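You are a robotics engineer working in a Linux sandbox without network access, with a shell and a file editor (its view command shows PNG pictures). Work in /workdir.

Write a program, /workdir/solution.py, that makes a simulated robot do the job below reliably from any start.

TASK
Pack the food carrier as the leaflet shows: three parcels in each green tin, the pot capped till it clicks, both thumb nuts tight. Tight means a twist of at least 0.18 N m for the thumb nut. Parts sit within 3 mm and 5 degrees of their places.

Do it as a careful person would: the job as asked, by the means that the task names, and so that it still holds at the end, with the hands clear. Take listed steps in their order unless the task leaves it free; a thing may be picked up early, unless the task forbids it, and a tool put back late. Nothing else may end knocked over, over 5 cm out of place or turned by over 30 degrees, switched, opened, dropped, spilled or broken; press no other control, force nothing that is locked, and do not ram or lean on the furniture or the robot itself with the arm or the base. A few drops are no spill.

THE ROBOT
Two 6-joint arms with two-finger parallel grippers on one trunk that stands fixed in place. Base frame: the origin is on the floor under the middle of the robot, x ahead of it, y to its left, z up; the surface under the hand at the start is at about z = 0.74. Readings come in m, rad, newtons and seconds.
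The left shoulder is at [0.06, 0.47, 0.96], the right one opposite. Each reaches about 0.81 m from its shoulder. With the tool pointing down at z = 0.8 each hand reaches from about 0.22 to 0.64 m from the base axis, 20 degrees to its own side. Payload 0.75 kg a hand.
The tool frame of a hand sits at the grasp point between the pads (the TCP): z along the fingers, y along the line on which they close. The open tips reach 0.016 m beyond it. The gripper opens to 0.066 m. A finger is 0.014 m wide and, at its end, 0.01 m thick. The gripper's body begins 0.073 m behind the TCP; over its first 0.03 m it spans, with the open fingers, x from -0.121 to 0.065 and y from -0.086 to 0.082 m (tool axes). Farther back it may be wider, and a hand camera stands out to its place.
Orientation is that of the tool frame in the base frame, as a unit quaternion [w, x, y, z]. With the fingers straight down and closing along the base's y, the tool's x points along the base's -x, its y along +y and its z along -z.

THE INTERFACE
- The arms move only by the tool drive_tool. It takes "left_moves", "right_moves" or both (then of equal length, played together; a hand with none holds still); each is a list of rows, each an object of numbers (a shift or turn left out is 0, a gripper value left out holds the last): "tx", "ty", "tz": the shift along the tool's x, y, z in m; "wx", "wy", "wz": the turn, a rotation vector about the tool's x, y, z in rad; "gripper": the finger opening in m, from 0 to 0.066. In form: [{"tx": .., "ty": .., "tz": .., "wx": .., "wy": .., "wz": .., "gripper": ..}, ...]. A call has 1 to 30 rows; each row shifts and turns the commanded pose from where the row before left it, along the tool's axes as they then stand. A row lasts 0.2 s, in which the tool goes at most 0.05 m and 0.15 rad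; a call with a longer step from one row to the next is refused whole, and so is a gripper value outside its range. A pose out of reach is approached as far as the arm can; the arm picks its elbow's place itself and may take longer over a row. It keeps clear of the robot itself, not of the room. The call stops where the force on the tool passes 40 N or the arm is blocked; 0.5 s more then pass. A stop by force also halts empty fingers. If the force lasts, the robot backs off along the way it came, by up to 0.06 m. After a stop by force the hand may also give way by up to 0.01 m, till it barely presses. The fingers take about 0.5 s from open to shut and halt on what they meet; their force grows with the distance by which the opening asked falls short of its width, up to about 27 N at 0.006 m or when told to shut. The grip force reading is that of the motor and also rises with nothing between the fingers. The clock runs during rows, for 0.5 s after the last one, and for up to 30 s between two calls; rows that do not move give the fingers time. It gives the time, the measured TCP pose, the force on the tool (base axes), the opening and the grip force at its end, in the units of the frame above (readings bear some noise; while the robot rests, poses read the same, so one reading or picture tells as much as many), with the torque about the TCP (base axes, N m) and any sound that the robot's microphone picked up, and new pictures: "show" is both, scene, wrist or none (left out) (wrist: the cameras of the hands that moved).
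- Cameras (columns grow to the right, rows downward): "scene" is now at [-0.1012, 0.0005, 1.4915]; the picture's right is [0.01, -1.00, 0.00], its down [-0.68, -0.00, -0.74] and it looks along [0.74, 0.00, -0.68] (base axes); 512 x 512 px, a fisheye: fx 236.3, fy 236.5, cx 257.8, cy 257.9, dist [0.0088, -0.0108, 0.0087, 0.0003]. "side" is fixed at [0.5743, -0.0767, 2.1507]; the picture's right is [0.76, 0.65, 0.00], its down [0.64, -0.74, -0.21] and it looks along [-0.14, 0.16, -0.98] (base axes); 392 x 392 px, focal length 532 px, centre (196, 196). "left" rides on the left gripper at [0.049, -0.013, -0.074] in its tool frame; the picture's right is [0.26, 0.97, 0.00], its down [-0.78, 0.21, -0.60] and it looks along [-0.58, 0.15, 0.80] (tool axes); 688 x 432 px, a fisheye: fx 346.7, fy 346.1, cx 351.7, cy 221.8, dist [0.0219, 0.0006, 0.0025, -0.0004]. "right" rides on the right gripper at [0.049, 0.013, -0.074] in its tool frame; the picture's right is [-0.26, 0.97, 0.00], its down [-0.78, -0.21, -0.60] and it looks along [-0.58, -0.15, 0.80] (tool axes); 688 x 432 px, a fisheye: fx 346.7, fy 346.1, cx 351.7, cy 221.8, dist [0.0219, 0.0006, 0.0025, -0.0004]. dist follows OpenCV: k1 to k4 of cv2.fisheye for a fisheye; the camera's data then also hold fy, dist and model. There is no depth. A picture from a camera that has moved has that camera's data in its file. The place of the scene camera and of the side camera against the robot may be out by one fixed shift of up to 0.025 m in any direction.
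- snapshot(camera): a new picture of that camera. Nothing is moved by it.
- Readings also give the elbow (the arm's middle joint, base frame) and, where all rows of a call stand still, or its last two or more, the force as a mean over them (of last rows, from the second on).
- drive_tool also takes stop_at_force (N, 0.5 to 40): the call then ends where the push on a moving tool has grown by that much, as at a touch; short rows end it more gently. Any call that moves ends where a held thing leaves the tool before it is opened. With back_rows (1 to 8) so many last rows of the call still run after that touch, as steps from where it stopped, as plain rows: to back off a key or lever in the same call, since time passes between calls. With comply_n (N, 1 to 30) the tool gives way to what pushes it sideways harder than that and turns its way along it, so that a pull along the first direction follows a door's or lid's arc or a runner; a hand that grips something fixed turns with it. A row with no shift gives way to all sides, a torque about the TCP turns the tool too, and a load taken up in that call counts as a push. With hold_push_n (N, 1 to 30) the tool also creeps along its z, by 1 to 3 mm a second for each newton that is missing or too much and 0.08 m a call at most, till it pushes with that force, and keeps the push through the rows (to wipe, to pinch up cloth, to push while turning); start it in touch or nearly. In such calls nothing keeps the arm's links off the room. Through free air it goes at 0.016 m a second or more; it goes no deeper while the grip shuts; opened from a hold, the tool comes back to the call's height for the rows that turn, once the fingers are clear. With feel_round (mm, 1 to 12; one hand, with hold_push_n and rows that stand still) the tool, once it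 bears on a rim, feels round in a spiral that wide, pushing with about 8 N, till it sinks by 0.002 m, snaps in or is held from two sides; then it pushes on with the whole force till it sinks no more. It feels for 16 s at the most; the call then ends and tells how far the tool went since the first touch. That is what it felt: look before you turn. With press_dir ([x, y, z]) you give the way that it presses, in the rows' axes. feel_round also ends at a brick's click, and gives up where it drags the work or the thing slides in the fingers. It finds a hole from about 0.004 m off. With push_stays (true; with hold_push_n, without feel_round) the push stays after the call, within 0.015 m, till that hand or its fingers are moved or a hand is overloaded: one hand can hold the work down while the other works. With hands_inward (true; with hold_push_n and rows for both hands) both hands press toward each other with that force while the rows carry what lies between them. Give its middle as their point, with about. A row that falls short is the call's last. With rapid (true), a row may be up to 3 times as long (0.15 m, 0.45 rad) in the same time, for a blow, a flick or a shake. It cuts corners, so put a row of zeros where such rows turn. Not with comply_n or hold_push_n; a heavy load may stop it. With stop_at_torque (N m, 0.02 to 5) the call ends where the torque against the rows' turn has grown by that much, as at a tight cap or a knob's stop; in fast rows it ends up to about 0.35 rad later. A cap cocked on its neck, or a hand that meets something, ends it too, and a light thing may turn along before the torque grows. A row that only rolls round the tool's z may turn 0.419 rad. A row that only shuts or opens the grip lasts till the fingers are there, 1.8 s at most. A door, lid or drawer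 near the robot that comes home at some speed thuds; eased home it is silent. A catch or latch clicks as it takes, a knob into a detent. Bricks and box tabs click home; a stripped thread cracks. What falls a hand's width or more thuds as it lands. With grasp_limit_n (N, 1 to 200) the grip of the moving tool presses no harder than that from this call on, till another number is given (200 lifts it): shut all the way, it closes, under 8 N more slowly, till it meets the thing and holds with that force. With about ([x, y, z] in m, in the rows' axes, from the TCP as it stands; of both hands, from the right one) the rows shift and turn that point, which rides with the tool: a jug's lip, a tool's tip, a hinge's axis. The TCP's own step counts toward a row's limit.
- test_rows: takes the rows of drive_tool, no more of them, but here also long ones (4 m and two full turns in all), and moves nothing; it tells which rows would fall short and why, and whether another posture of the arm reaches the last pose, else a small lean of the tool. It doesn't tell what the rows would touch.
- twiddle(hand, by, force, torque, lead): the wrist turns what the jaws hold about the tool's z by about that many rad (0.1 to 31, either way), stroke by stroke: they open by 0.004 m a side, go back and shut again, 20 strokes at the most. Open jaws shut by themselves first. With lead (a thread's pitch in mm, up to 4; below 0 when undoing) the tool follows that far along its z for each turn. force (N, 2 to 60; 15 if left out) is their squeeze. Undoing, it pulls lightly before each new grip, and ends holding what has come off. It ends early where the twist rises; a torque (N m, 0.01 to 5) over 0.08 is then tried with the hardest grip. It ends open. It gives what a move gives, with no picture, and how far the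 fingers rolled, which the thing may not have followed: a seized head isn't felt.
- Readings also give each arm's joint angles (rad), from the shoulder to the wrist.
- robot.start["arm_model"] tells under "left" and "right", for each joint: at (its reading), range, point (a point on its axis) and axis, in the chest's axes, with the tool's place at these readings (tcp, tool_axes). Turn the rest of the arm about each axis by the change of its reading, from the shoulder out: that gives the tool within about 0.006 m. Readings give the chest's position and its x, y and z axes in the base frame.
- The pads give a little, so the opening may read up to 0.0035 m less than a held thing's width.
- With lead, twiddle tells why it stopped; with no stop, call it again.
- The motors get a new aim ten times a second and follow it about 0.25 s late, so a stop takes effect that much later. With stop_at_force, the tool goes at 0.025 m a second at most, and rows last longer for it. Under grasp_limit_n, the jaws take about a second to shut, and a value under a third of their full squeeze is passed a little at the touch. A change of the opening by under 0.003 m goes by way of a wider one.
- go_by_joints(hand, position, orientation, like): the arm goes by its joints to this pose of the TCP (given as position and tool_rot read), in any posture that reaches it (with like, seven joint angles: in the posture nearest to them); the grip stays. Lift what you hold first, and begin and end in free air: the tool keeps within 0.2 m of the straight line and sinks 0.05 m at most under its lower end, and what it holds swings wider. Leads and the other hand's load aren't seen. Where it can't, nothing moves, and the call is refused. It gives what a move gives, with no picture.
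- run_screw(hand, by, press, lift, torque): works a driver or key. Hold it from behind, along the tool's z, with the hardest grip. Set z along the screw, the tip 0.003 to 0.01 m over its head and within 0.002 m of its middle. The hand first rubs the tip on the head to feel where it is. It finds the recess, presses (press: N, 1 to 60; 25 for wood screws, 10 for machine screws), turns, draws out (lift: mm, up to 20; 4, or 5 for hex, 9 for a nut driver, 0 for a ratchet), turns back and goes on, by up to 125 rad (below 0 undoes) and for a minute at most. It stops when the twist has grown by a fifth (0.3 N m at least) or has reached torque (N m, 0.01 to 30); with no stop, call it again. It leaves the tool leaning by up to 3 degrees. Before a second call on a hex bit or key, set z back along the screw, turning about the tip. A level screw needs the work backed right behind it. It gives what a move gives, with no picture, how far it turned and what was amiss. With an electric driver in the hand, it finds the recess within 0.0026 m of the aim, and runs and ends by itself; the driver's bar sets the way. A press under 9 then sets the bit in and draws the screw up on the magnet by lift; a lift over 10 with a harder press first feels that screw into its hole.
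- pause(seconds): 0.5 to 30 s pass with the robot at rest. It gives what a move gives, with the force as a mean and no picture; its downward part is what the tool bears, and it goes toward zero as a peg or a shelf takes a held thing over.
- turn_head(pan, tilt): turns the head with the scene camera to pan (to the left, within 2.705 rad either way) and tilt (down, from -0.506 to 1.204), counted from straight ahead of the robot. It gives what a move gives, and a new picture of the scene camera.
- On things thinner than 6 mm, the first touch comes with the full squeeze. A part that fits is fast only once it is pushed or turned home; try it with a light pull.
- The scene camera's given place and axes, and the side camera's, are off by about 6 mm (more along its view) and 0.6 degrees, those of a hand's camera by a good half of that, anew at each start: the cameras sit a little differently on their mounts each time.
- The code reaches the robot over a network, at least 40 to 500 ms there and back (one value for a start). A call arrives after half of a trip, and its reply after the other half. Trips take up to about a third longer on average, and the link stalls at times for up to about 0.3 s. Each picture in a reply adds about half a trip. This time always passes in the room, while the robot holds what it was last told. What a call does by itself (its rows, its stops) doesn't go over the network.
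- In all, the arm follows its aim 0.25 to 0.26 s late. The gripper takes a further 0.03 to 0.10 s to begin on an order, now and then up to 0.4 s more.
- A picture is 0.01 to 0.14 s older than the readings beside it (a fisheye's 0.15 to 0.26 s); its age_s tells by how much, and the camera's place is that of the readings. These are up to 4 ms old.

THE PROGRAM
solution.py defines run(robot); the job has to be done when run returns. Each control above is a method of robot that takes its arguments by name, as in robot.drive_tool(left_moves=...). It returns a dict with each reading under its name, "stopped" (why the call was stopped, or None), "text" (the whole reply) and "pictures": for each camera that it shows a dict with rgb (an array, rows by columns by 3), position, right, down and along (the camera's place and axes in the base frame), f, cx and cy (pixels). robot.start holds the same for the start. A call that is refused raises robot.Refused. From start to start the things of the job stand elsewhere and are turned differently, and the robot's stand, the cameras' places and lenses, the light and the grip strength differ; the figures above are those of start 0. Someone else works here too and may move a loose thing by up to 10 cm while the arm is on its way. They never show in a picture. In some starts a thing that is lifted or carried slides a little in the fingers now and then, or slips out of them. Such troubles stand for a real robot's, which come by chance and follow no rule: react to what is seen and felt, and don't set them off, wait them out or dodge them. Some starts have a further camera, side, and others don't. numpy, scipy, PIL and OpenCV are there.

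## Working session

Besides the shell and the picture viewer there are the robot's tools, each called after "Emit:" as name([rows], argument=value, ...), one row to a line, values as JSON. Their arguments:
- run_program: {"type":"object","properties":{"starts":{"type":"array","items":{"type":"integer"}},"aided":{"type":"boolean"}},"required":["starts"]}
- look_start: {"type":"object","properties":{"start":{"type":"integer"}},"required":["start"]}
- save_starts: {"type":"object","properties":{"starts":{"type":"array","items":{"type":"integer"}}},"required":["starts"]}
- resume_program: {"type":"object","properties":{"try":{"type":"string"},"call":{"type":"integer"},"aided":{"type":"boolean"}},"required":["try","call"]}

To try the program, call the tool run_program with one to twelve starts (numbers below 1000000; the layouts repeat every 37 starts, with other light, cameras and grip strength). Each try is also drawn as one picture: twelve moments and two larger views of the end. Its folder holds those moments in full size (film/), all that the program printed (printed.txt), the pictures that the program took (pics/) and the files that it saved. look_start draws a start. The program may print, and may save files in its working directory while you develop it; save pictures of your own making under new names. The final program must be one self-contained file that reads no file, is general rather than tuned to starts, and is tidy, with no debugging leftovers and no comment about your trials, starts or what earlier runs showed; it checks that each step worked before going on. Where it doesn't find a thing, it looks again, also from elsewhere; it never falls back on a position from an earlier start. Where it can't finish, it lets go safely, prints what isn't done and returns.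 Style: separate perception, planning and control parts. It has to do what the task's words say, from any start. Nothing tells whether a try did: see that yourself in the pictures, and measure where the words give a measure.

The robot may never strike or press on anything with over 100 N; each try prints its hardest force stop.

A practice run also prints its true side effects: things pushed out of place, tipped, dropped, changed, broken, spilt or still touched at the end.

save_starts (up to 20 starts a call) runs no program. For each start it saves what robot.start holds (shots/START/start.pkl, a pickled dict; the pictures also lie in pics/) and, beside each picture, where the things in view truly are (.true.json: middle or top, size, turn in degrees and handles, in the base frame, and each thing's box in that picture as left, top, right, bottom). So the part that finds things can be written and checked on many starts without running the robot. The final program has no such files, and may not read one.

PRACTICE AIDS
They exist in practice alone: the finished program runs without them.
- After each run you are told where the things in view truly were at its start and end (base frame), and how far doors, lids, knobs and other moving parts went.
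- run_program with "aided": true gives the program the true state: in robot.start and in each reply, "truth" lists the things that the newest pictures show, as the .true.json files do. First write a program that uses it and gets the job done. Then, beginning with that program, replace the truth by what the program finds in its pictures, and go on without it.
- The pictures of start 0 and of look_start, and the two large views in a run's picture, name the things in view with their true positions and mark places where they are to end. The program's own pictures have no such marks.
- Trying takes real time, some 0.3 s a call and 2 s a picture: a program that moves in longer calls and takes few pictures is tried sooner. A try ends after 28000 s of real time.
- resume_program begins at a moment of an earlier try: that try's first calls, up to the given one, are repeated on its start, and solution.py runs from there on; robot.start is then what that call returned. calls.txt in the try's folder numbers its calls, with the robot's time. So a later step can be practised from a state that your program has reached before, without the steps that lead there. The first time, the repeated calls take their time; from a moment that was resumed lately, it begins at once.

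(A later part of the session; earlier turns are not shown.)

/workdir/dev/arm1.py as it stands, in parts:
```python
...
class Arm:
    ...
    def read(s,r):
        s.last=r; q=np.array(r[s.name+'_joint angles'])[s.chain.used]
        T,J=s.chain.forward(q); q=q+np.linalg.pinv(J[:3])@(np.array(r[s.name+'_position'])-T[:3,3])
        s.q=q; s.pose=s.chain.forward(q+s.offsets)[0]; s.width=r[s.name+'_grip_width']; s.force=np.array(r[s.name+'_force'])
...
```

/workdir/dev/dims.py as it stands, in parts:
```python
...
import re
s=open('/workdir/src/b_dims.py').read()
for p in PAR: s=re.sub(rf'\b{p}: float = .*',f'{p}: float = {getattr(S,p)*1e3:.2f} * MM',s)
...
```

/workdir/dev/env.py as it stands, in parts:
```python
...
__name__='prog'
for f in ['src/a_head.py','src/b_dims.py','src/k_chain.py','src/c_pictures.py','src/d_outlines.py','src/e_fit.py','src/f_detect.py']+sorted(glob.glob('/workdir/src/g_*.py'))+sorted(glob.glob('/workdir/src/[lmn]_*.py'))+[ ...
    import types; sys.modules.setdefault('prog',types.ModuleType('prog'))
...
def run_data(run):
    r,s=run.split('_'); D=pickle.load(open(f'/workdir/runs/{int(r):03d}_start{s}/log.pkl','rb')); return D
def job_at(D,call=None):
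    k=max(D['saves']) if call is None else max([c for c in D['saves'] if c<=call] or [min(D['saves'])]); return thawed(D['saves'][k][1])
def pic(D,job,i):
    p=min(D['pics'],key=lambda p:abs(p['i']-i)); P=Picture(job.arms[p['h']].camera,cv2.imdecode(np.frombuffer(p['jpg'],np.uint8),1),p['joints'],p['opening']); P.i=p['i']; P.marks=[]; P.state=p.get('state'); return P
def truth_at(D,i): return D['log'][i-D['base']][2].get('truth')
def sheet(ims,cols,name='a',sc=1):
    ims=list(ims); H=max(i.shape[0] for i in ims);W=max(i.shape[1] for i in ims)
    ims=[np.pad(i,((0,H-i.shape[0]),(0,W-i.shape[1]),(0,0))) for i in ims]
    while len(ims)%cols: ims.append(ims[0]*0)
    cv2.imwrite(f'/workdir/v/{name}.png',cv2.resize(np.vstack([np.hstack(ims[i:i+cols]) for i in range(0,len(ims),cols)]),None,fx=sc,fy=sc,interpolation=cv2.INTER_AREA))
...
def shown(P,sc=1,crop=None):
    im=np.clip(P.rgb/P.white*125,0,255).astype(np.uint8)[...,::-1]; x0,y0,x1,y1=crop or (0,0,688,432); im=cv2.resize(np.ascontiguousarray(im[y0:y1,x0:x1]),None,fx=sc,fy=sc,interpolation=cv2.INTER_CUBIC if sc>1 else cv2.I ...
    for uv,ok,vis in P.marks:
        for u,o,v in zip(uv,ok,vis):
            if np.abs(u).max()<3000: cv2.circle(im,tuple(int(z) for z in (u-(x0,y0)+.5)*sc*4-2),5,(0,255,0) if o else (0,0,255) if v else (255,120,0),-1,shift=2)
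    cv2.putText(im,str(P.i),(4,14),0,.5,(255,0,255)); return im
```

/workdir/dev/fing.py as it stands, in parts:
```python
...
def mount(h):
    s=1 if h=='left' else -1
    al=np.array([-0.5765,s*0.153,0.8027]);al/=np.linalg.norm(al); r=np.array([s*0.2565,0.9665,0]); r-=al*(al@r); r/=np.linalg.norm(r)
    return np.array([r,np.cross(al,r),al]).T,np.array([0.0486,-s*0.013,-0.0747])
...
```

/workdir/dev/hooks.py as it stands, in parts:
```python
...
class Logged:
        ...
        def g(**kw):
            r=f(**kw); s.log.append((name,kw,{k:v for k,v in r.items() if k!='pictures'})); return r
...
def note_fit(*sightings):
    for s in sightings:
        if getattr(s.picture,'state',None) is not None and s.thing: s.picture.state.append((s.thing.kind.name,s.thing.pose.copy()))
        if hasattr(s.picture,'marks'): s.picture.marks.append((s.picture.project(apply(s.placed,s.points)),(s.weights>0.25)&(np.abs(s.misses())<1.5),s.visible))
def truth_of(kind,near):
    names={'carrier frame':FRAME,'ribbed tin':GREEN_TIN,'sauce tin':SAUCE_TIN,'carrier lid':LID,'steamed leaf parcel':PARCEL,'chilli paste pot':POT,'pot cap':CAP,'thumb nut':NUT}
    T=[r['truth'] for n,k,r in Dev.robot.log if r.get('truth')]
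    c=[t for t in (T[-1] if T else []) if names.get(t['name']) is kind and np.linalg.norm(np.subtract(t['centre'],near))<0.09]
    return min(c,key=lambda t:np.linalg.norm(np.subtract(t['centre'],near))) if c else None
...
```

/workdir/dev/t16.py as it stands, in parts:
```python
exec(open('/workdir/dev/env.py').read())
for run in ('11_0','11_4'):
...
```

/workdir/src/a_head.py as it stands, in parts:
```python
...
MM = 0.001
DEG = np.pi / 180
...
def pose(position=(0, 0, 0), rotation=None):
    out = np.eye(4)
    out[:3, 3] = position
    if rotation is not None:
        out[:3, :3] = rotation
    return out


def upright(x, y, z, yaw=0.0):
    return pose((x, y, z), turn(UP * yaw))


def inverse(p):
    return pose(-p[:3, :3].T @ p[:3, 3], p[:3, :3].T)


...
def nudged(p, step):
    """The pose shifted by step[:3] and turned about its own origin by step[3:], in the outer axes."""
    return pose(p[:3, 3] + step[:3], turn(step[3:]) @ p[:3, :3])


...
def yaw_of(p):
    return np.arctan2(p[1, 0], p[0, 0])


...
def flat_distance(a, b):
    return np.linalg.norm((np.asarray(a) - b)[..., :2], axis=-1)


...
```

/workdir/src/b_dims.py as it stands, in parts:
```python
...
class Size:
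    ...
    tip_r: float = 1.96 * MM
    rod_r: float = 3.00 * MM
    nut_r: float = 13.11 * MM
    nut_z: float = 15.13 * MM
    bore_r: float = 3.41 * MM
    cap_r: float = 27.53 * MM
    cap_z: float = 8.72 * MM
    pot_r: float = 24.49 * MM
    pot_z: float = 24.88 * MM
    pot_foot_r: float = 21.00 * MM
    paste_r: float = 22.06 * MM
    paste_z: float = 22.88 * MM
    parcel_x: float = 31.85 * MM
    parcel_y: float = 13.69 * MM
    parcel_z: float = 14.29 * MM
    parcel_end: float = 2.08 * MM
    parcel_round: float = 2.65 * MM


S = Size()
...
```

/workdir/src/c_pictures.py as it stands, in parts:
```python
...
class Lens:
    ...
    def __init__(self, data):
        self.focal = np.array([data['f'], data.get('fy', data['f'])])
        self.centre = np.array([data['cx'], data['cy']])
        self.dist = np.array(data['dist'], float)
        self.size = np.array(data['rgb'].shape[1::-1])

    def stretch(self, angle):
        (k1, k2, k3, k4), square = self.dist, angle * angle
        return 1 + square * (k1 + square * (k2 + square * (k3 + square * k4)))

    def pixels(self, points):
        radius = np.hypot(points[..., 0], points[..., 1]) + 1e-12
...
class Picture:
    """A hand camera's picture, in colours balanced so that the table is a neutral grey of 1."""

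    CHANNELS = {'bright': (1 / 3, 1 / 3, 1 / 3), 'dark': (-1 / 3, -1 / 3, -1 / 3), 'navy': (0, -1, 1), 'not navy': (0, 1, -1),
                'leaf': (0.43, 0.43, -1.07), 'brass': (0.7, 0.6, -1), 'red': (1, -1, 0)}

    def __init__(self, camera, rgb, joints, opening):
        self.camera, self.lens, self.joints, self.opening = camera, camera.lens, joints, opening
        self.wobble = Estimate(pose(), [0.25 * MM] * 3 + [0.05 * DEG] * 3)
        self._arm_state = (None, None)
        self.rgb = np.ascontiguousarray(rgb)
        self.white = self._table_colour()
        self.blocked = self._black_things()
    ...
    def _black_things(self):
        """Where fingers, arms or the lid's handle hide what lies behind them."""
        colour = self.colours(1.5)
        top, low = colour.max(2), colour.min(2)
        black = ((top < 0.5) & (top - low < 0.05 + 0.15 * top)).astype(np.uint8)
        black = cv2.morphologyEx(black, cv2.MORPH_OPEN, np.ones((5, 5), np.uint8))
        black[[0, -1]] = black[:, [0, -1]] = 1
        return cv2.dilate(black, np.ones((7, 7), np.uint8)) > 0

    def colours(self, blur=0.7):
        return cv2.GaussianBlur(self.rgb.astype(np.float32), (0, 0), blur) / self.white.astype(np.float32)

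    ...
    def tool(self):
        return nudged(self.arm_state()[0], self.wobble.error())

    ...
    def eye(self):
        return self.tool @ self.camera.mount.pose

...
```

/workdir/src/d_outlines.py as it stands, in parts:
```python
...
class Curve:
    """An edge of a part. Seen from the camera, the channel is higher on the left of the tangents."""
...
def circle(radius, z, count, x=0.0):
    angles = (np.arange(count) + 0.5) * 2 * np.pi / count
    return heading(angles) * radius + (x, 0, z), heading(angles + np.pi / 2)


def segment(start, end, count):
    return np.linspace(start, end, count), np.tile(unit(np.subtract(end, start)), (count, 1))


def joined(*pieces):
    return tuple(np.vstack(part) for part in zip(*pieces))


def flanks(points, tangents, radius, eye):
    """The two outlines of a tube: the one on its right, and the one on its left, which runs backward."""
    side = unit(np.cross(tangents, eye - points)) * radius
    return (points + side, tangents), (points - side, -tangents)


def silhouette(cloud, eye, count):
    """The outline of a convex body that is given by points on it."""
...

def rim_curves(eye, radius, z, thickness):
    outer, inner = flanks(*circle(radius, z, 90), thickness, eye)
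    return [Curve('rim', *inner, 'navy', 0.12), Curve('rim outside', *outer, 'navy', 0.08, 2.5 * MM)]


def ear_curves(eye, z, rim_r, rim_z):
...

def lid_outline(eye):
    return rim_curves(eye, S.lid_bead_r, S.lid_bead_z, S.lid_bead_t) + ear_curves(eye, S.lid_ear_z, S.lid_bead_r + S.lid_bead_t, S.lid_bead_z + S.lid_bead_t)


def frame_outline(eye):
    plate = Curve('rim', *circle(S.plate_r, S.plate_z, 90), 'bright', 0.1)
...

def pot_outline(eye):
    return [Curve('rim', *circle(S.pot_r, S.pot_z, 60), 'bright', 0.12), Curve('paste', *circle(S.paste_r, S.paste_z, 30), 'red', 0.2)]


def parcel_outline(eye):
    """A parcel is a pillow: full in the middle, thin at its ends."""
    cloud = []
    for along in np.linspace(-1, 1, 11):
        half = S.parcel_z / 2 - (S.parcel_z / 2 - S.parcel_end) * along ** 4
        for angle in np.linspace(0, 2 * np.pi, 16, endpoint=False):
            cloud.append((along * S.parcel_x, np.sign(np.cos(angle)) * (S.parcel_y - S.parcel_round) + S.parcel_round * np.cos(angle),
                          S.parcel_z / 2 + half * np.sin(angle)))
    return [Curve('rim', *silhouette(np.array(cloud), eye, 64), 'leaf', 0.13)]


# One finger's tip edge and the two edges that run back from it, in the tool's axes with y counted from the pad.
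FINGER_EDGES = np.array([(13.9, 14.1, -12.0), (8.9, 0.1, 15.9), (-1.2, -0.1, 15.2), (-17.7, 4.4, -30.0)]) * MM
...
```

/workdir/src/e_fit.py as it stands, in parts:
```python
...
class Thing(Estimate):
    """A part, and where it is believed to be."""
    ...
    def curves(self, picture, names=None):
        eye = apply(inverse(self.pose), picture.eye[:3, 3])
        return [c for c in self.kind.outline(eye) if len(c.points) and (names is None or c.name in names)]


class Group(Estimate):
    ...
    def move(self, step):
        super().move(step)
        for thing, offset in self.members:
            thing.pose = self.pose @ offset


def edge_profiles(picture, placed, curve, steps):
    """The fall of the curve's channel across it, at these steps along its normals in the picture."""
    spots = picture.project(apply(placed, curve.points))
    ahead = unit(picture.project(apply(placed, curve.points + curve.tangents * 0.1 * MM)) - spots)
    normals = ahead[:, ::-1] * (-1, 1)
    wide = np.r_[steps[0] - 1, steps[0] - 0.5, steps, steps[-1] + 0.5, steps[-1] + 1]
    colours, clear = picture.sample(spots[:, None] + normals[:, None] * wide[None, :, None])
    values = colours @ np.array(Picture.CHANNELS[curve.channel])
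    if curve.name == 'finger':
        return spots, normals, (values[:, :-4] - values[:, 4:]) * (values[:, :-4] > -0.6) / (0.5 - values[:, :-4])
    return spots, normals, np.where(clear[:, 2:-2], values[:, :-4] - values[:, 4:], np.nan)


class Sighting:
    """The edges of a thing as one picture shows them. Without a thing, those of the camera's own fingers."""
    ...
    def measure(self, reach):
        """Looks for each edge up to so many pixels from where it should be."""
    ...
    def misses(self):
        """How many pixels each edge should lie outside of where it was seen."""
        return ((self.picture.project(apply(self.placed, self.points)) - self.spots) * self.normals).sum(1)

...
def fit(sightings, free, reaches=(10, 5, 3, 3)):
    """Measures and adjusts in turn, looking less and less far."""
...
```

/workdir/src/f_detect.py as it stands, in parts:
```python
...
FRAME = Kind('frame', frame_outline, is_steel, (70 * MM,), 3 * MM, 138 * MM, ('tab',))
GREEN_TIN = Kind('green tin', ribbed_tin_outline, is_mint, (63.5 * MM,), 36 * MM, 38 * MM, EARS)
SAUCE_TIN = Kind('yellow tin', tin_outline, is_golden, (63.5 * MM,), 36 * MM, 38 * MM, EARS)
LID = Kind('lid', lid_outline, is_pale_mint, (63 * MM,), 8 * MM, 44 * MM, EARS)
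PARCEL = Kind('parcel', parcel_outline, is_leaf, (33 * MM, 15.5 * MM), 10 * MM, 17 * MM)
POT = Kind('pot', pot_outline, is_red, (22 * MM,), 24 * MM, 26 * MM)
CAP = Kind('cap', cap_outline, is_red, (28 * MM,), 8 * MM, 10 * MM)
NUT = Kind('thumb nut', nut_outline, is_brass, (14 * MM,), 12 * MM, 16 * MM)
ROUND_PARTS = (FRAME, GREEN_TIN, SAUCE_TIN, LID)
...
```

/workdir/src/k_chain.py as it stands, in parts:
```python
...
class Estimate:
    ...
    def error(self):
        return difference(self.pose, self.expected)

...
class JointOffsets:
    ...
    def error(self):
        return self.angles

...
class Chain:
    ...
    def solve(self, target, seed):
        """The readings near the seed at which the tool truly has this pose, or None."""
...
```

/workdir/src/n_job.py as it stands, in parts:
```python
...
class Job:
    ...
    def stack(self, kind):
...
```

View /workdir/v/a.png

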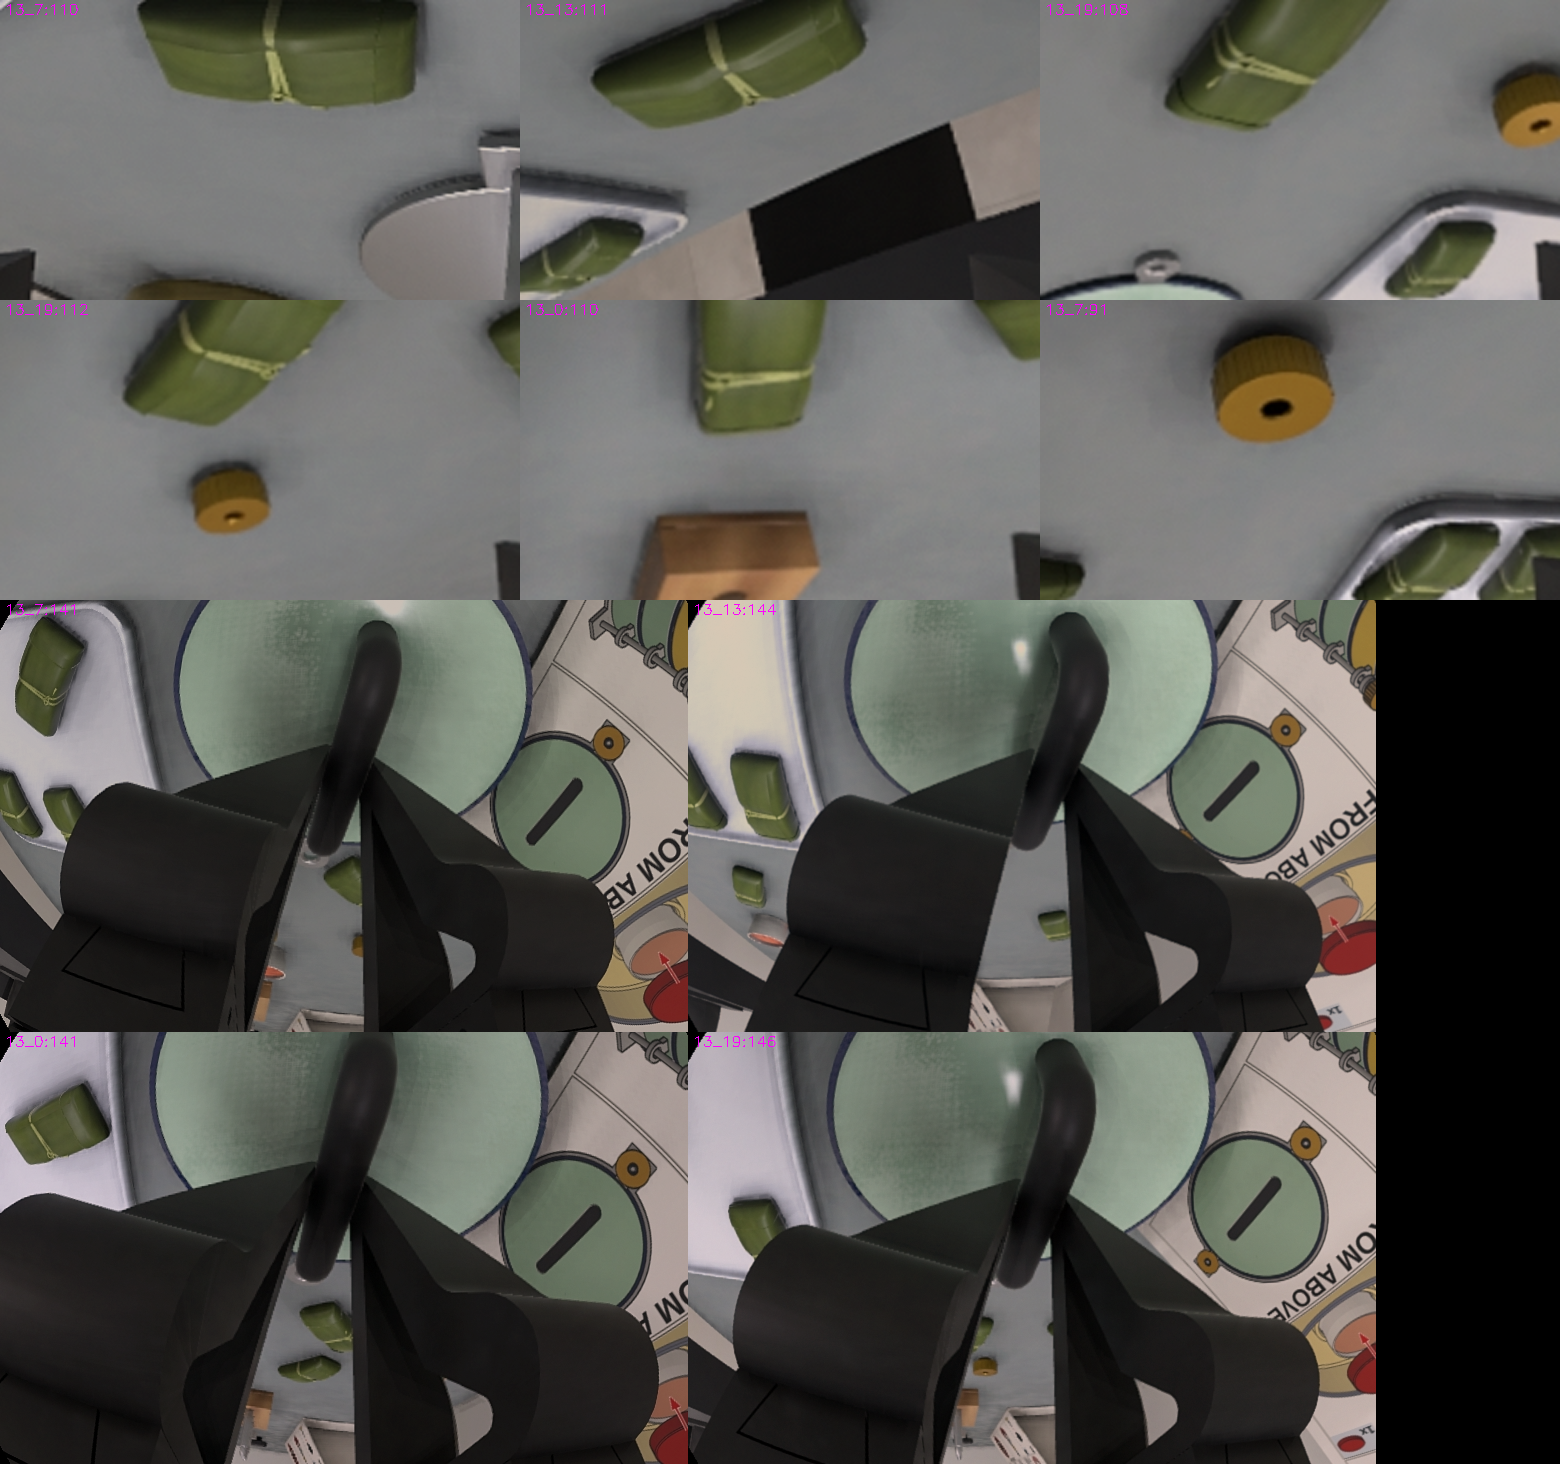

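```bash
cd /workdir && export OMP_NUM_THREADS=1 OPENBLAS_NUM_THREADS=1 && python3 - <<'E'
s=open('src/d_outlines.py').read()
a=s.index('def pot_outline'); b=s.index("# One finger's tip edge")
s=s[:a]+'''def pot_outline(eye):
    """The inner edge of the pot's pale rim."""
    return [Curve('rim', *circle(S.mouth_r, S.pot_z, 60), 'not blue', 0.15)]


def parcel_outline(eye):
    """A parcel is a pillow: full in the middle, thinner at its ends."""
    along, angle = np.meshgrid(np.sin(np.linspace(-1, 1, 11) * np.pi / 2), (np.arange(16) + 0.5) * np.pi / 8)
    width, top, bottom = S.parcel_y - S.parcel_taper * along ** 4, S.parcel_z - S.parcel_slope * along ** 4, S.parcel_foot + S.parcel_rise * along ** 4
    cloud = np.stack([along * S.parcel_x, np.sign(np.cos(angle)) * (width - S.parcel_round) + S.parcel_round * np.cos(angle),
                      (top + bottom + (top - bottom) * np.sin(angle)) / 2], -1)
    return [Curve('rim', *silhouette(cloud.reshape(-1, 3), eye, 64), 'leaf', 0.13)]


'''+s[b:]
s=s.replace('''def lid_outline(eye):
    return rim_curves(eye, S.lid_bead_r, S.lid_bead_z, S.lid_bead_t) + ear_curves(eye, S.lid_ear_z, S.lid_bead_r + S.lid_bead_t, S.lid_bead_z + S.lid_bead_t)
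''','''def lid_outline(eye):
    bar = flanks(*segment((-25 * MM, 0, S.handle_z), (25 * MM, 0, S.handle_z), 25), S.handle_r, eye)
    return [*rim_curves(eye, S.lid_bead_r, S.lid_bead_z, S.lid_bead_t), Curve('handle', *joined(*bar), 'dark', 0.25),
            *ear_curves(eye, S.lid_ear_z, S.lid_bead_r + S.lid_bead_t, S.lid_bead_z + S.lid_bead_t)]
''')
open('src/d_outlines.py','w').write(s)
s=open('src/b_dims.py').read()
s=s.replace('''    pot_foot_r: float = 21.00 * MM
    paste_r: float = 22.06 * MM
    paste_z: float = 22.88 * MM
''','''    mouth_r: float = 22.50 * MM
    handle_r: float = 5.50 * MM
    handle_z: float = 38.50 * MM
''').replace('''    parcel_end: float = 2.08 * MM
''','''    parcel_taper: float = 1.00 * MM
    parcel_slope: float = 4.00 * MM
    parcel_foot: float = 1.00 * MM
    parcel_rise: float = 3.00 * MM
''').replace("pot_z: float = 24.88","pot_z: float = 26.00").replace("parcel_z: float = 14.29","parcel_z: float = 16.00").replace("parcel_y: float = 13.69","parcel_y: float = 14.30")
open('src/b_dims.py','w').write(s)
s=open('src/c_pictures.py').read()
s=s.replace("'red': (1, -1, 0)}","'red': (1, -1, 0), 'not blue': (0, 0, -1)}")
open('src/c_pictures.py','w').write(s)
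s=open('src/e_fit.py').read()
s=s.replace("if curve.name == 'finger':","if curve.channel == 'dark':")
open('src/e_fit.py','w').write(s)
E
cat > dev/shape.py <<'E'
# fits a kind's dimensions to close pictures: shape.py KIND dim,dim,... [write]
exec(open('/workdir/dev/env.py').read())
import re,os
from scipy.sparse import lil_matrix
from scipy.sparse.linalg import lsqr
kind=globals()[sys.argv[1]]; dims=[d for d in sys.argv[2].split(',') if d]
RUNS=os.environ.get('RUNS','13_0,13_7,13_13,13_19').split(',')
names={'carrier frame':FRAME,'ribbed tin':GREEN_TIN,'sauce tin':SAUCE_TIN,'carrier lid':LID,'steamed leaf parcel':PARCEL,'chilli paste pot':POT,'pot cap':CAP,'thumb nut':NUT}
data=[]  # (run, tag, sighting)
for run in RUNS:
    D=run_data(run); job=job_at(D,0); r,s=run.split('_'); static=None
    for line in open(f'/workdir/runs/{int(r):03d}_start{s}/notes.txt'):
        m=re.match(r' *(\d+) (?:shot )?(side|far|near|at|shut|held|seen) '+kind.name+r' \[',line)
        if not m: continue
        i,tag=int(m[1]),m[2]; P=pic(D,job,i); p0=[p for n,p in P.state if n==kind.name][0]
        T=[t for t in truth_at(D,i) or [] if names.get(t['name']) is kind and flat_distance(np.array(t['centre']),p0[:3,3])<0.012]
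        if not T or abs(T[0]['centre'][2]-kind.height/2-p0[2,3])>0.05: continue
        t=T[0]; P.wobble.spread=np.array([.4*MM]*3+[.08*DEG]*3)
        if tag in('shut','held'):
            if tag=='held' and 'shot' in line and t['centre'][2]-kind.height/2<0.75: continue
            if t['tilt']>1 or ('shot' not in line and not fresh): continue
            fresh=False
            if 'shot' in line and static is not None: p0=static.pose
            th=Thing(kind,upright(*p0[:2,3],t['centre'][2]-kind.height/2,yaw_of(p0)),np.array([5*MM,5*MM,.6*MM,.6*DEG,.6*DEG,5*DEG]))
            if tag=='held' and 'shot' in line:
                prev=data[-1][2]; th.pose=P.tool@inverse(prev.picture.tool)@prev.thing.pose
        else:
            if static is None or flat_distance(static.position,p0[:3,3])>0.01: static=Thing(kind,upright(*p0[:2,3],round((t['centre'][2]-kind.height/2-.74)/.004)*.004+.74,yaw_of(p0)),np.array([5*MM,5*MM,.2*MM,.1*DEG,.1*DEG,5*DEG]))
            th=static; fresh=True
        sg=Sighting(P,th); fit([sg],[th,P.wobble],(14,8,5,3)); data.append((run,tag,sg))
def pts(sg): return np.vstack([c.points for c in sg.thing.curves(sg.picture)])
free=list({id(e):e for _,_,sg in data for e in (sg.thing,sg.picture.wobble)}.values()); place={id(e):6*k for k,e in enumerate(free)}; n=6*len(free)
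start={d:getattr(S,d) for d in dims}
for it in range(7 if dims else 1):
    H=np.zeros((n+len(dims),)*2); g=np.zeros(n+len(dims))
    for e in free:
        k=place[id(e)]; H[k:k+6,k:k+6]+=np.diag(e.spread**-2.); g[k:k+6]+=e.error()/e.spread**2
    for j,d in enumerate(dims): H[n+j,n+j]+=(3*MM)**-2; g[n+j]+=(getattr(S,d)-start[d])/(3*MM)**2
    for _,_,sg in data:
        sg.measure(8 if it<2 else 4); r=sg.misses(); w=sg.weights/(1+(r/(3 if it<2 else 1.5))**2)**2/1.5**2; J=np.zeros((len(r),len(g))); base=sg.points
        for e in (sg.thing,sg.picture.wobble):
            p=e.pose
            for c in range(6):
                e.pose=nudged(p,np.eye(6)[c]*1e-5); J[:,place[id(e)]+c]=(sg.misses()-r)/1e-5
            e.pose=p
        for j,d in enumerate(dims):
            v=getattr(S,d); setattr(S,d,v+5e-5); q=pts(sg); setattr(S,d,v)
            if len(q)==len(base): sg.points=q; J[:,n+j]=np.clip((sg.misses()-r)/5e-5,-8000,8000); sg.points=base
        H+=J.T@(J*w[:,None]); g+=J.T@(w*r)
    st=-np.linalg.solve(H,g)
    for e in free: e.move(st[place[id(e)]:place[id(e)]+6])
    for j,d in enumerate(dims): setattr(S,d,getattr(S,d)+st[n+j])
sd=np.sqrt(np.diag(np.linalg.inv(H)))[n:]
print({d:f'{getattr(S,d)*1e3:.2f}+-{e*1e3:.2f}' for d,e in zip(dims,sd)},len(data))
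ims=[]
for tag in ('side','far','seen','near','at','shut','held'):
    sgs=[sg for _,t,sg in data if t==tag]
    if not sgs: continue
    out=[]
    for sg in sgs: sg.measure(4)
    for lab in sorted(set(np.concatenate([sg.labels for sg in sgs]))):
        r=np.concatenate([sg.misses()[(sg.labels==lab)&(sg.weights>.25)] for sg in sgs]); vis=sum((sg.visible&(sg.labels==lab)).sum() for sg in sgs)
        if len(r): out.append(f'{lab} {np.median(r):.2f}/{np.median(np.abs(r))*1.48:.2f}/{len(r)/max(vis,1):.2f}')
    print(tag,len(sgs),' | '.join(out),'zerr',np.round(np.mean([sg.thing.error()[2] for sg in sgs])*1e3,2),'wob',np.round(np.sqrt(np.mean([np.sum(sg.picture.wobble.error()[:3]**2) for sg in sgs]))*1e3,2))
for run,tag,sg in data:
    if tag in os.environ.get('SHOW','at,held').split(','):
        note_fit(sg); ims.append(shown(sg.picture,1,(200,20,500,290) if kind not in ROUND_PARTS else (120,0,688,300)))
sheet(ims[:int(os.environ.get('N',8))],4 if kind not in ROUND_PARTS else 3)
if 'write' in sys.argv:
    s=open('/workdir/src/b_dims.py').read()
    for d in dims: s=re.sub(rf'    {d}: float = [-\d.]+',f'    {d}: float = {getattr(S,d)*1e3:.2f}',s)
    open('/workdir/src/b_dims.py','w').write(s)
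E
python3 dev/shape.py POT mouth_r,pot_z; cp v/a.png v/b.png; python3 dev/shape.py CAP cap_r,cap_z; python3 dev/shape.py NUT nut_r,nut_z,bore_r;  python3 dev/shape.py LID lid_bead_r,lid_bead_z,lid_bead_t,handle_r,handle_z,lid_ear_z; RUNS=13_0,13_7,13_13,13_19,12_0,12_4,12_13 python3 dev/shape.py PARCEL parcel_x,parcel_y,parcel_z,parcel_taper,parcel_slope,parcel_foot,parcel_rise,parcel_round
```

```text
{'mouth_r': '22.69+-0.05', 'pot_z': '24.46+-0.21'} 24
side 5 rim 0.25/0.38/1.00 zerr -0.09 wob 0.42
far 4 rim 0.04/0.20/0.95 zerr -0.04 wob 0.2
near 4 rim -0.08/0.20/0.98 zerr -0.04 wob 0.3
at 4 rim -0.03/0.21/0.99 zerr -0.04 wob 0.31
shut 4 rim -0.03/0.15/0.95 zerr 0.23 wob 0.15
held 3 rim 0.00/0.19/0.94 zerr 0.19 wob 0.25
{'cap_r': '27.51+-0.06', 'cap_z': '8.13+-0.25'} 22
side 5 rim 0.01/0.19/1.00 zerr -0.01 wob 0.33
far 4 rim 0.02/0.15/0.99 zerr 0.02 wob 0.23
near 4 rim -0.03/0.15/0.91 zerr 0.02 wob 0.24
at 3 rim -0.03/0.17/0.91 zerr -0.02 wob 0.22
shut 3 rim -0.02/0.13/0.86 zerr 0.08 wob 0.17
held 3 rim 0.06/0.24/0.88 zerr -0.35 wob 0.26
{'nut_r': '13.09+-0.05', 'nut_z': '14.39+-0.31', 'bore_r': '3.72+-0.04'} 20
side 4 bore -0.48/0.70/1.00 | rim 0.20/0.31/1.00 zerr 0.0 wob 0.37
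far 4 bore -0.15/0.33/1.00 | rim -0.15/0.24/0.96 zerr 0.0 wob 0.14
near 3 bore -0.01/0.18/0.86 | rim -0.03/0.13/0.96 zerr -0.0 wob 0.13
at 3 bore 0.15/0.30/0.82 | rim -0.03/0.18/0.98 zerr -0.0 wob 0.26
shut 3 bore 0.32/0.53/0.84 | rim 0.00/0.16/0.92 zerr 0.06 wob 0.1
held 3 bore 0.19/0.52/1.00 | rim 0.05/0.19/0.88 zerr -0.08 wob 0.11
{'lid_bead_r': '65.35+-0.10', 'lid_bead_z': '3.33+-0.22', 'lid_bead_t': '1.07+-0.02', 'handle_r': '5.72+-0.02', 'handle_z': '34.76+-0.20', 'lid_ear_z': '3.10+-0.18'} 27
side 7 ear 0.06/0.53/0.85 | handle 0.22/0.43/0.96 | hole -0.08/0.64/0.87 | rim -0.01/0.21/0.96 | rim outside -0.21/0.36/0.77 zerr -0.0 wob 0.54
far 4 ear 0.12/0.35/1.00 | handle 0.20/0.32/0.94 | hole 0.33/0.76/0.98 | rim -0.10/0.21/1.00 | rim outside -0.14/0.26/0.98 zerr 0.0 wob 0.9
near 4 ear 0.08/0.56/0.95 | handle -0.04/0.35/0.97 | hole 0.46/0.68/0.68 | rim 0.00/0.21/0.99 | rim outside 0.16/0.34/0.97 zerr 0.0 wob 0.29
at 4 ear -0.02/0.68/0.84 | handle -0.17/0.46/0.96 | hole 0.03/0.55/0.91 | rim 0.04/0.33/0.97 | rim outside 0.13/0.57/0.97 zerr 0.0 wob 0.28
shut 4 ear -0.17/0.48/0.76 | handle -0.12/0.48/0.83 | hole 0.29/1.23/0.38 | rim 0.03/0.31/0.98 | rim outside 0.15/0.48/0.96 zerr 0.1 wob 0.09
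held 4 ear -0.50/1.19/0.71 | handle -0.08/0.44/0.82 | hole 0.28/0.97/1.12 | rim 0.14/0.31/0.99 | rim outside 0.24/0.53/0.96 zerr -0.14 wob 0.16
{'parcel_x': '32.12+-0.08', 'parcel_y': '14.39+-0.06', 'parcel_z': '15.00+-0.29', 'parcel_taper': '-0.07+-0.07', 'parcel_slope': '5.54+-0.29', 'parcel_foot': '3.09+-1.09', 'parcel_rise': '-1.91+-1.07', 'parcel_round': '4.02+-0.05'} 70
side 5 rim 0.16/0.59/0.99 zerr -0.12 wob 0.41
far 4 rim 0.05/0.28/1.00 zerr -0.09 wob 0.18
seen 15 rim 0.08/0.36/0.98 zerr -0.01 wob 0.21
near 19 rim -0.01/0.40/0.98 zerr -0.03 wob 0.18
at 4 rim -0.09/0.37/0.97 zerr -0.09 wob 0.23
shut 4 rim 0.14/0.36/0.95 zerr -0.15 wob 0.09
held 19 rim -0.05/0.41/0.96 zerr 0.27 wob 0.18
```

```bash
cd /workdir && export OMP_NUM_THREADS=1 OPENBLAS_NUM_THREADS=1 && python3 - <<'E'
s=open('src/d_outlines.py').read()
s=s.replace('''    width, top, bottom = S.parcel_y - S.parcel_taper * along ** 4, S.parcel_z - S.parcel_slope * along ** 4, S.parcel_foot + S.parcel_rise * along ** 4
    cloud = np.stack([along * S.parcel_x, np.sign(np.cos(angle)) * (width - S.parcel_round) + S.parcel_round * np.cos(angle),
                      (top + bottom + (top - bottom) * np.sin(angle)) / 2], -1)
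''','''    across = np.sign(np.cos(angle)) * (S.parcel_y - S.parcel_round) + S.parcel_round * np.cos(angle)
    cloud = np.stack([along * S.parcel_x, across, (S.parcel_z - S.parcel_slope * along ** 4) * (1 + np.sin(angle)) / 2], -1)
''')
open('src/d_outlines.py','w').write(s)
s=open('src/b_dims.py').read()
import re
s=re.sub(r'    parcel_(taper|foot|rise).*\n','',s)
open('src/b_dims.py','w').write(s)
E
python3 dev/shape.py POT mouth_r,pot_z write | head -1; python3 dev/shape.py CAP cap_r,cap_z write| head -1; python3 dev/shape.py NUT nut_r,nut_z,bore_r write| head -1;  python3 dev/shape.py LID handle_r,handle_z write| head -1; RUNS=13_0,13_7,13_13,13_19,12_0,12_4,12_13 python3 dev/shape.py PARCEL parcel_x,parcel_y,parcel_z,parcel_slope,parcel_round write; cp v/a.png v/b.png;  RUNS=12_7,12_0,12_4,12_13 SHOW=near,held N=6 python3 dev/shape.py GREEN_TIN bead_r,bead_z,bead_t,ear_z,ear_r,hole_r,rod_x,rib_y,rib_z,rib_half;python3 -c "
import cv2,numpy as np
a=cv2.imread('v/b.png');b=cv2.imread('v/a.png');W=max(a.shape[1],b.shape[1])
cv2.imwrite('v/a.png',np.vstack([np.pad(i,((0,0),(0,W-i.shape[1]),(0,0))) for i in (a,b)]))"
```

```text
{'mouth_r': '22.69+-0.05', 'pot_z': '24.46+-0.21'} 24
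{'cap_r': '27.51+-0.06', 'cap_z': '8.13+-0.25'} 22
{'nut_r': '13.09+-0.05', 'nut_z': '14.39+-0.31', 'bore_r': '3.72+-0.04'} 20
{'handle_r': '5.70+-0.02', 'handle_z': '34.57+-0.14'} 27
{'parcel_x': '32.13+-0.07', 'parcel_y': '14.54+-0.02', 'parcel_z': '14.71+-0.08', 'parcel_slope': '5.45+-0.16', 'parcel_round': '3.73+-0.10'} 70
side 5 rim 0.09/0.55/0.99 zerr -0.09 wob 0.34
far 4 rim 0.09/0.27/0.99 zerr -0.06 wob 0.2
seen 15 rim 0.08/0.39/0.97 zerr -0.01 wob 0.23
near 19 rim -0.00/0.43/0.97 zerr -0.02 wob 0.18
at 4 rim -0.11/0.55/0.96 zerr -0.06 wob 0.24
shut 4 rim 0.09/0.39/0.96 zerr -0.12 wob 0.08
held 19 rim -0.08/0.45/0.97 zerr 0.3 wob 0.2
{'bead_r': '65.02+-0.08', 'bead_z': '35.66+-0.19', 'bead_t': '1.66+-0.02', 'ear_z': '29.51+-0.23', 'ear_r': '9.43+-0.07', 'hole_r': '4.58+-0.07', 'rod_x': '78.95+-0.12', 'rib_y': '17.34+-0.09', 'rib_z': '10.27+-0.54', 'rib_half': '1.80+-0.31'} 18
seen 6 ear 0.03/0.24/0.97 | hole -0.14/0.48/1.00 | rim -0.09/0.29/0.99 | rim outside -0.06/0.27/0.98 zerr 0.0 wob 0.23
near 6 ear -0.36/0.53/0.69 | hole -0.02/0.49/0.96 | rib -0.03/0.16/1.00 | rim 0.12/0.75/0.95 | rim outside 0.03/0.30/0.97 zerr 0.0 wob 0.27
held 6 ear 0.13/0.38/0.64 | hole -0.26/1.67/0.80 | rib -0.02/0.19/0.97 | rim -0.07/0.37/0.95 | rim outside -0.01/0.80/0.89 zerr -0.03 wob 0.07
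```

View /workdir/v/a.png

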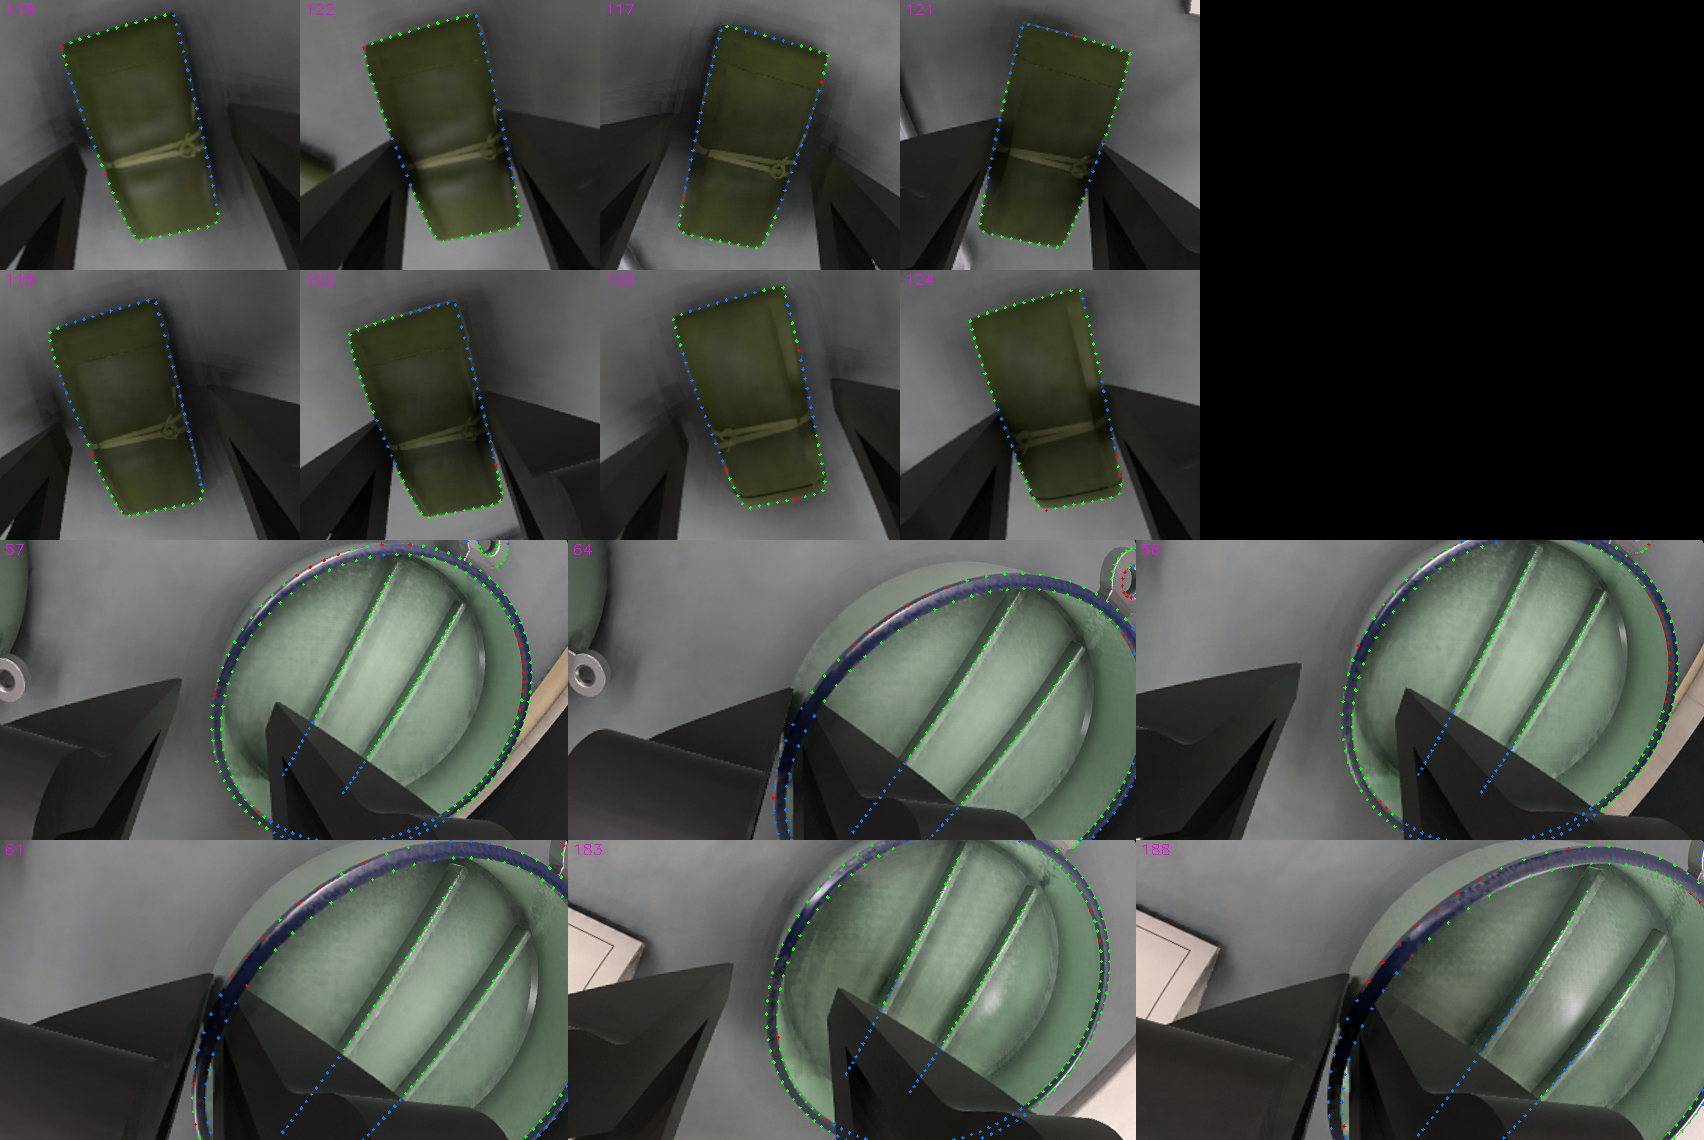

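```bash
cd /workdir && export OMP_NUM_THREADS=1 OPENBLAS_NUM_THREADS=1 && python3 - <<'E'
s=open('src/d_outlines.py').read()
s=s.replace('''def rim_curves(eye, radius, z, thickness):
    outer, inner = flanks(*circle(radius, z, 90), thickness, eye)
''','''def rim_curves(eye, radius, z, thickness):
    """The two edges of a rolled navy rim, which the picture's blur widens."""
    outer, inner = flanks(*circle(radius, z, 90), np.hypot(thickness, 0.0035 * np.linalg.norm(eye)), eye)
''')
open('src/d_outlines.py','w').write(s)
s=open('src/c_pictures.py').read()
s=s.replace('''        """Where fingers, arms or the lid's handle hide what lies behind them."""
        colour = self.colours(1.5)
        top, low = colour.max(2), colour.min(2)
        black = ((top < 0.5) & (top - low < 0.05 + 0.15 * top)).astype(np.uint8)
''','''        """Where the fingers hide what lies behind them."""
        colour = self.colours(1.5)
        top, low = colour.max(2), colour.min(2)
        rays = self.lens.all_rays @ self.camera.mount.pose[:3, :3].T
        black = ((top < 0.5) & (top - low < 0.05 + 0.15 * top) & (rays[..., 0] < -0.39 * rays[..., 2])).astype(np.uint8)
''')
s=s.replace('''        self.size = np.array(data['rgb'].shape[1::-1])
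''','''        self.size = np.array(data['rgb'].shape[1::-1])

    @property
    def all_rays(self):
        coarse = self.rays(np.stack(np.meshgrid(*(np.arange(3.5, n, 8) for n in self.size)), -1))
        return cv2.resize(coarse, tuple(self.size))
''')
open('src/c_pictures.py','w').write(s)
E
python3 dev/shape.py POT mouth_r,pot_z write | head -1; python3 dev/shape.py CAP cap_r,cap_z write| head -1; python3 dev/shape.py NUT nut_r,nut_z,bore_r write| head -1;  python3 dev/shape.py LID lid_bead_r,lid_bead_z,lid_bead_t,handle_r,handle_z write; RUNS=13_0,13_7,13_13,13_19,12_0,12_4,12_13 python3 dev/shape.py PARCEL parcel_x,parcel_y,parcel_z,parcel_slope,parcel_round write;  RUNS=12_7,12_0,12_4,12_13 SHOW=near,held N=6 python3 dev/shape.py GREEN_TIN bead_r,bead_z,bead_t,ear_z,ear_r,hole_r,rib_y,rib_z,rib_half write; cat dev/t10.py dev/t11.py | head -40; ls runs
```

```text
{'mouth_r': '22.69+-0.05', 'pot_z': '24.44+-0.21'} 24
{'cap_r': '27.52+-0.06', 'cap_z': '8.18+-0.25'} 22
{'nut_r': '13.09+-0.04', 'nut_z': '14.37+-0.31', 'bore_r': '3.73+-0.04'} 20
{'lid_bead_r': '65.41+-0.09', 'lid_bead_z': '3.10+-0.15', 'lid_bead_t': '0.93+-0.02', 'handle_r': '5.73+-0.02', 'handle_z': '34.54+-0.14'} 27
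side 7 ear 0.04/0.59/0.63 | handle 0.23/0.43/0.96 | hole -0.21/0.66/0.71 | rim 0.14/0.25/0.87 | rim outside 0.01/0.25/0.66 zerr 0.06 wob 0.54
far 4 ear 0.09/0.44/1.00 | handle 0.20/0.32/0.93 | hole 0.31/0.67/0.98 | rim 0.00/0.15/1.00 | rim outside 0.02/0.23/0.98 zerr 0.06 wob 0.91
near 4 ear -0.00/0.67/0.92 | handle -0.03/0.34/0.97 | hole 1.03/1.53/0.61 | rim -0.03/0.19/1.00 | rim outside 0.10/0.37/0.97 zerr 0.06 wob 0.27
at 4 ear -0.03/0.97/0.85 | handle -0.19/0.46/0.96 | hole -0.24/0.94/0.94 | rim -0.07/0.30/1.00 | rim outside 0.02/0.49/0.97 zerr 0.06 wob 0.31
shut 4 ear -0.36/0.67/0.76 | handle -0.13/0.50/0.85 | hole 0.21/1.07/0.43 | rim -0.04/0.25/0.99 | rim outside 0.04/0.47/0.96 zerr 0.17 wob 0.11
held 4 ear -0.49/1.37/0.75 | handle -0.09/0.44/0.83 | hole -0.08/1.38/1.00 | rim 0.06/0.29/0.99 | rim outside 0.09/0.50/0.97 zerr -0.06 wob 0.15
{'parcel_x': '32.16+-0.08', 'parcel_y': '14.54+-0.03', 'parcel_z': '14.79+-0.24', 'parcel_slope': '5.62+-0.23', 'parcel_round': '3.78+-0.10'} 70
side 5 rim 0.02/0.60/0.89 zerr -0.1 wob 0.34
far 4 rim 0.13/0.33/0.99 zerr -0.06 wob 0.21
seen 15 rim 0.10/0.39/0.98 zerr -0.01 wob 0.24
near 19 rim -0.00/0.44/0.95 zerr -0.02 wob 0.19
at 4 rim -0.04/0.51/0.92 zerr -0.06 wob 0.27
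shut 4 rim 0.07/0.39/0.91 zerr -0.14 wob 0.11
held 19 rim -0.06/0.44/0.97 zerr 0.31 wob 0.21
{'bead_r': '65.07+-0.06', 'bead_z': '35.58+-0.17', 'bead_t': '1.49+-0.02', 'ear_z': '29.32+-0.20', 'ear_r': '9.44+-0.07', 'hole_r': '4.57+-0.07', 'rib_y': '17.36+-0.08', 'rib_z': '10.12+-0.46', 'rib_half': '1.83+-0.28'} 18
seen 6 ear 0.03/0.22/0.98 | hole -0.12/0.45/1.00 | rim 0.07/0.28/0.98 | rim outside 0.13/0.30/0.98 zerr 0.01 wob 0.24
near 6 ear -0.51/0.75/0.64 | hole 0.17/0.57/0.96 | rib -0.02/0.15/1.00 | rim -0.01/0.67/0.97 | rim outside -0.02/0.31/0.97 zerr 0.01 wob 0.3
held 6 ear 0.16/0.42/0.64 | hole -0.32/1.35/0.78 | rib -0.00/0.21/1.00 | rim -0.17/0.40/0.96 | rim outside -0.23/0.54/0.86 zerr 0.04 wob 0.08
exec(open('/workdir/dev/ba.py').read().split("if __name__")[0])
ims=[]
for run in RUNS[:6]:
    cams,pics,things=restore(run)
    x,y=np.mgrid[0.1:0.9:.003,-0.65:0.85:.003]; G=np.stack([x,y,0*x+TABLE_Z],-1); L=[]
    for P in pics:
        if P.tag!='survey': continue
        c,cl=P.sample(P.project(G)); d=G-P.eye[:3,3]; cl&=np.hypot(d[...,0],d[...,1])<-1.7*d[...,2]; L.append(np.where(cl[...,None],c,np.nan))
    M=np.nan_to_num(np.nanmedian(L,0)); im=np.clip(M*120,0,255).astype(np.uint8)[::-1,::-1,::-1].copy()
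    for sy in (.47,-.47):
        for r in (.58,): cv2.circle(im,(int((0.85-sy)/.003),int((0.9-.06)/.003)),int(r/.003),(0,0,255),1)
    ims.append(im)
sheet(ims,2,sc=1.4)
exec(open('/workdir/dev/ba.py').read().split("if __name__")[0])
ims=[]
for run in RUNS:
    cams,pics,things=restore(run); truth=dataset(run)[2]
    t0=time.time(); g=Ground([P for P in pics if P.tag=='survey']); dt=time.time()-t0
    tr=[t for t in truth if 'tray' in t['name']][0]; lid=[t for t in things if t.kind is LID][0]
    print(run,g.scores,'tray err',(g.tray[:2,3]-tr['centre'][:2])/MM,round(wrapped(yaw_of(g.tray)/DEG-tr['yaw'],180)),'leaflet-lid',(g.leaflet[:2,3]-lid.position[:2])/MM,yaw_of(g.leaflet)/DEG,g.leaflet[:2,3])
    im=(np.dstack([g.bare,g.bare*.5,0*g.bare])*200).astype(np.uint8)
    for p in g.free_spots(things,0.04): im[int(round((p[0]-.12)/.004)),int(round((p[1]+.6)/.004))]=255
    ims.append(im[::-1,::-1].copy())
sheet(ims,3,sc=1.3)
003_start0
004_start4
005_start0
006_start0
007_start0
007_start1
007_start2
008_start0
009_start0
009_start1
009_start10
009_start13
009_start16
009_start17
009_start19
009_start2
009_start4
009_start5
009_start7
009_start9
010_start0
010_start2
010_start4
011_start0
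011_start4
012_start0
012_start13
012_start4
012_start7
013_start0
013_start13
013_start19
013_start7
```

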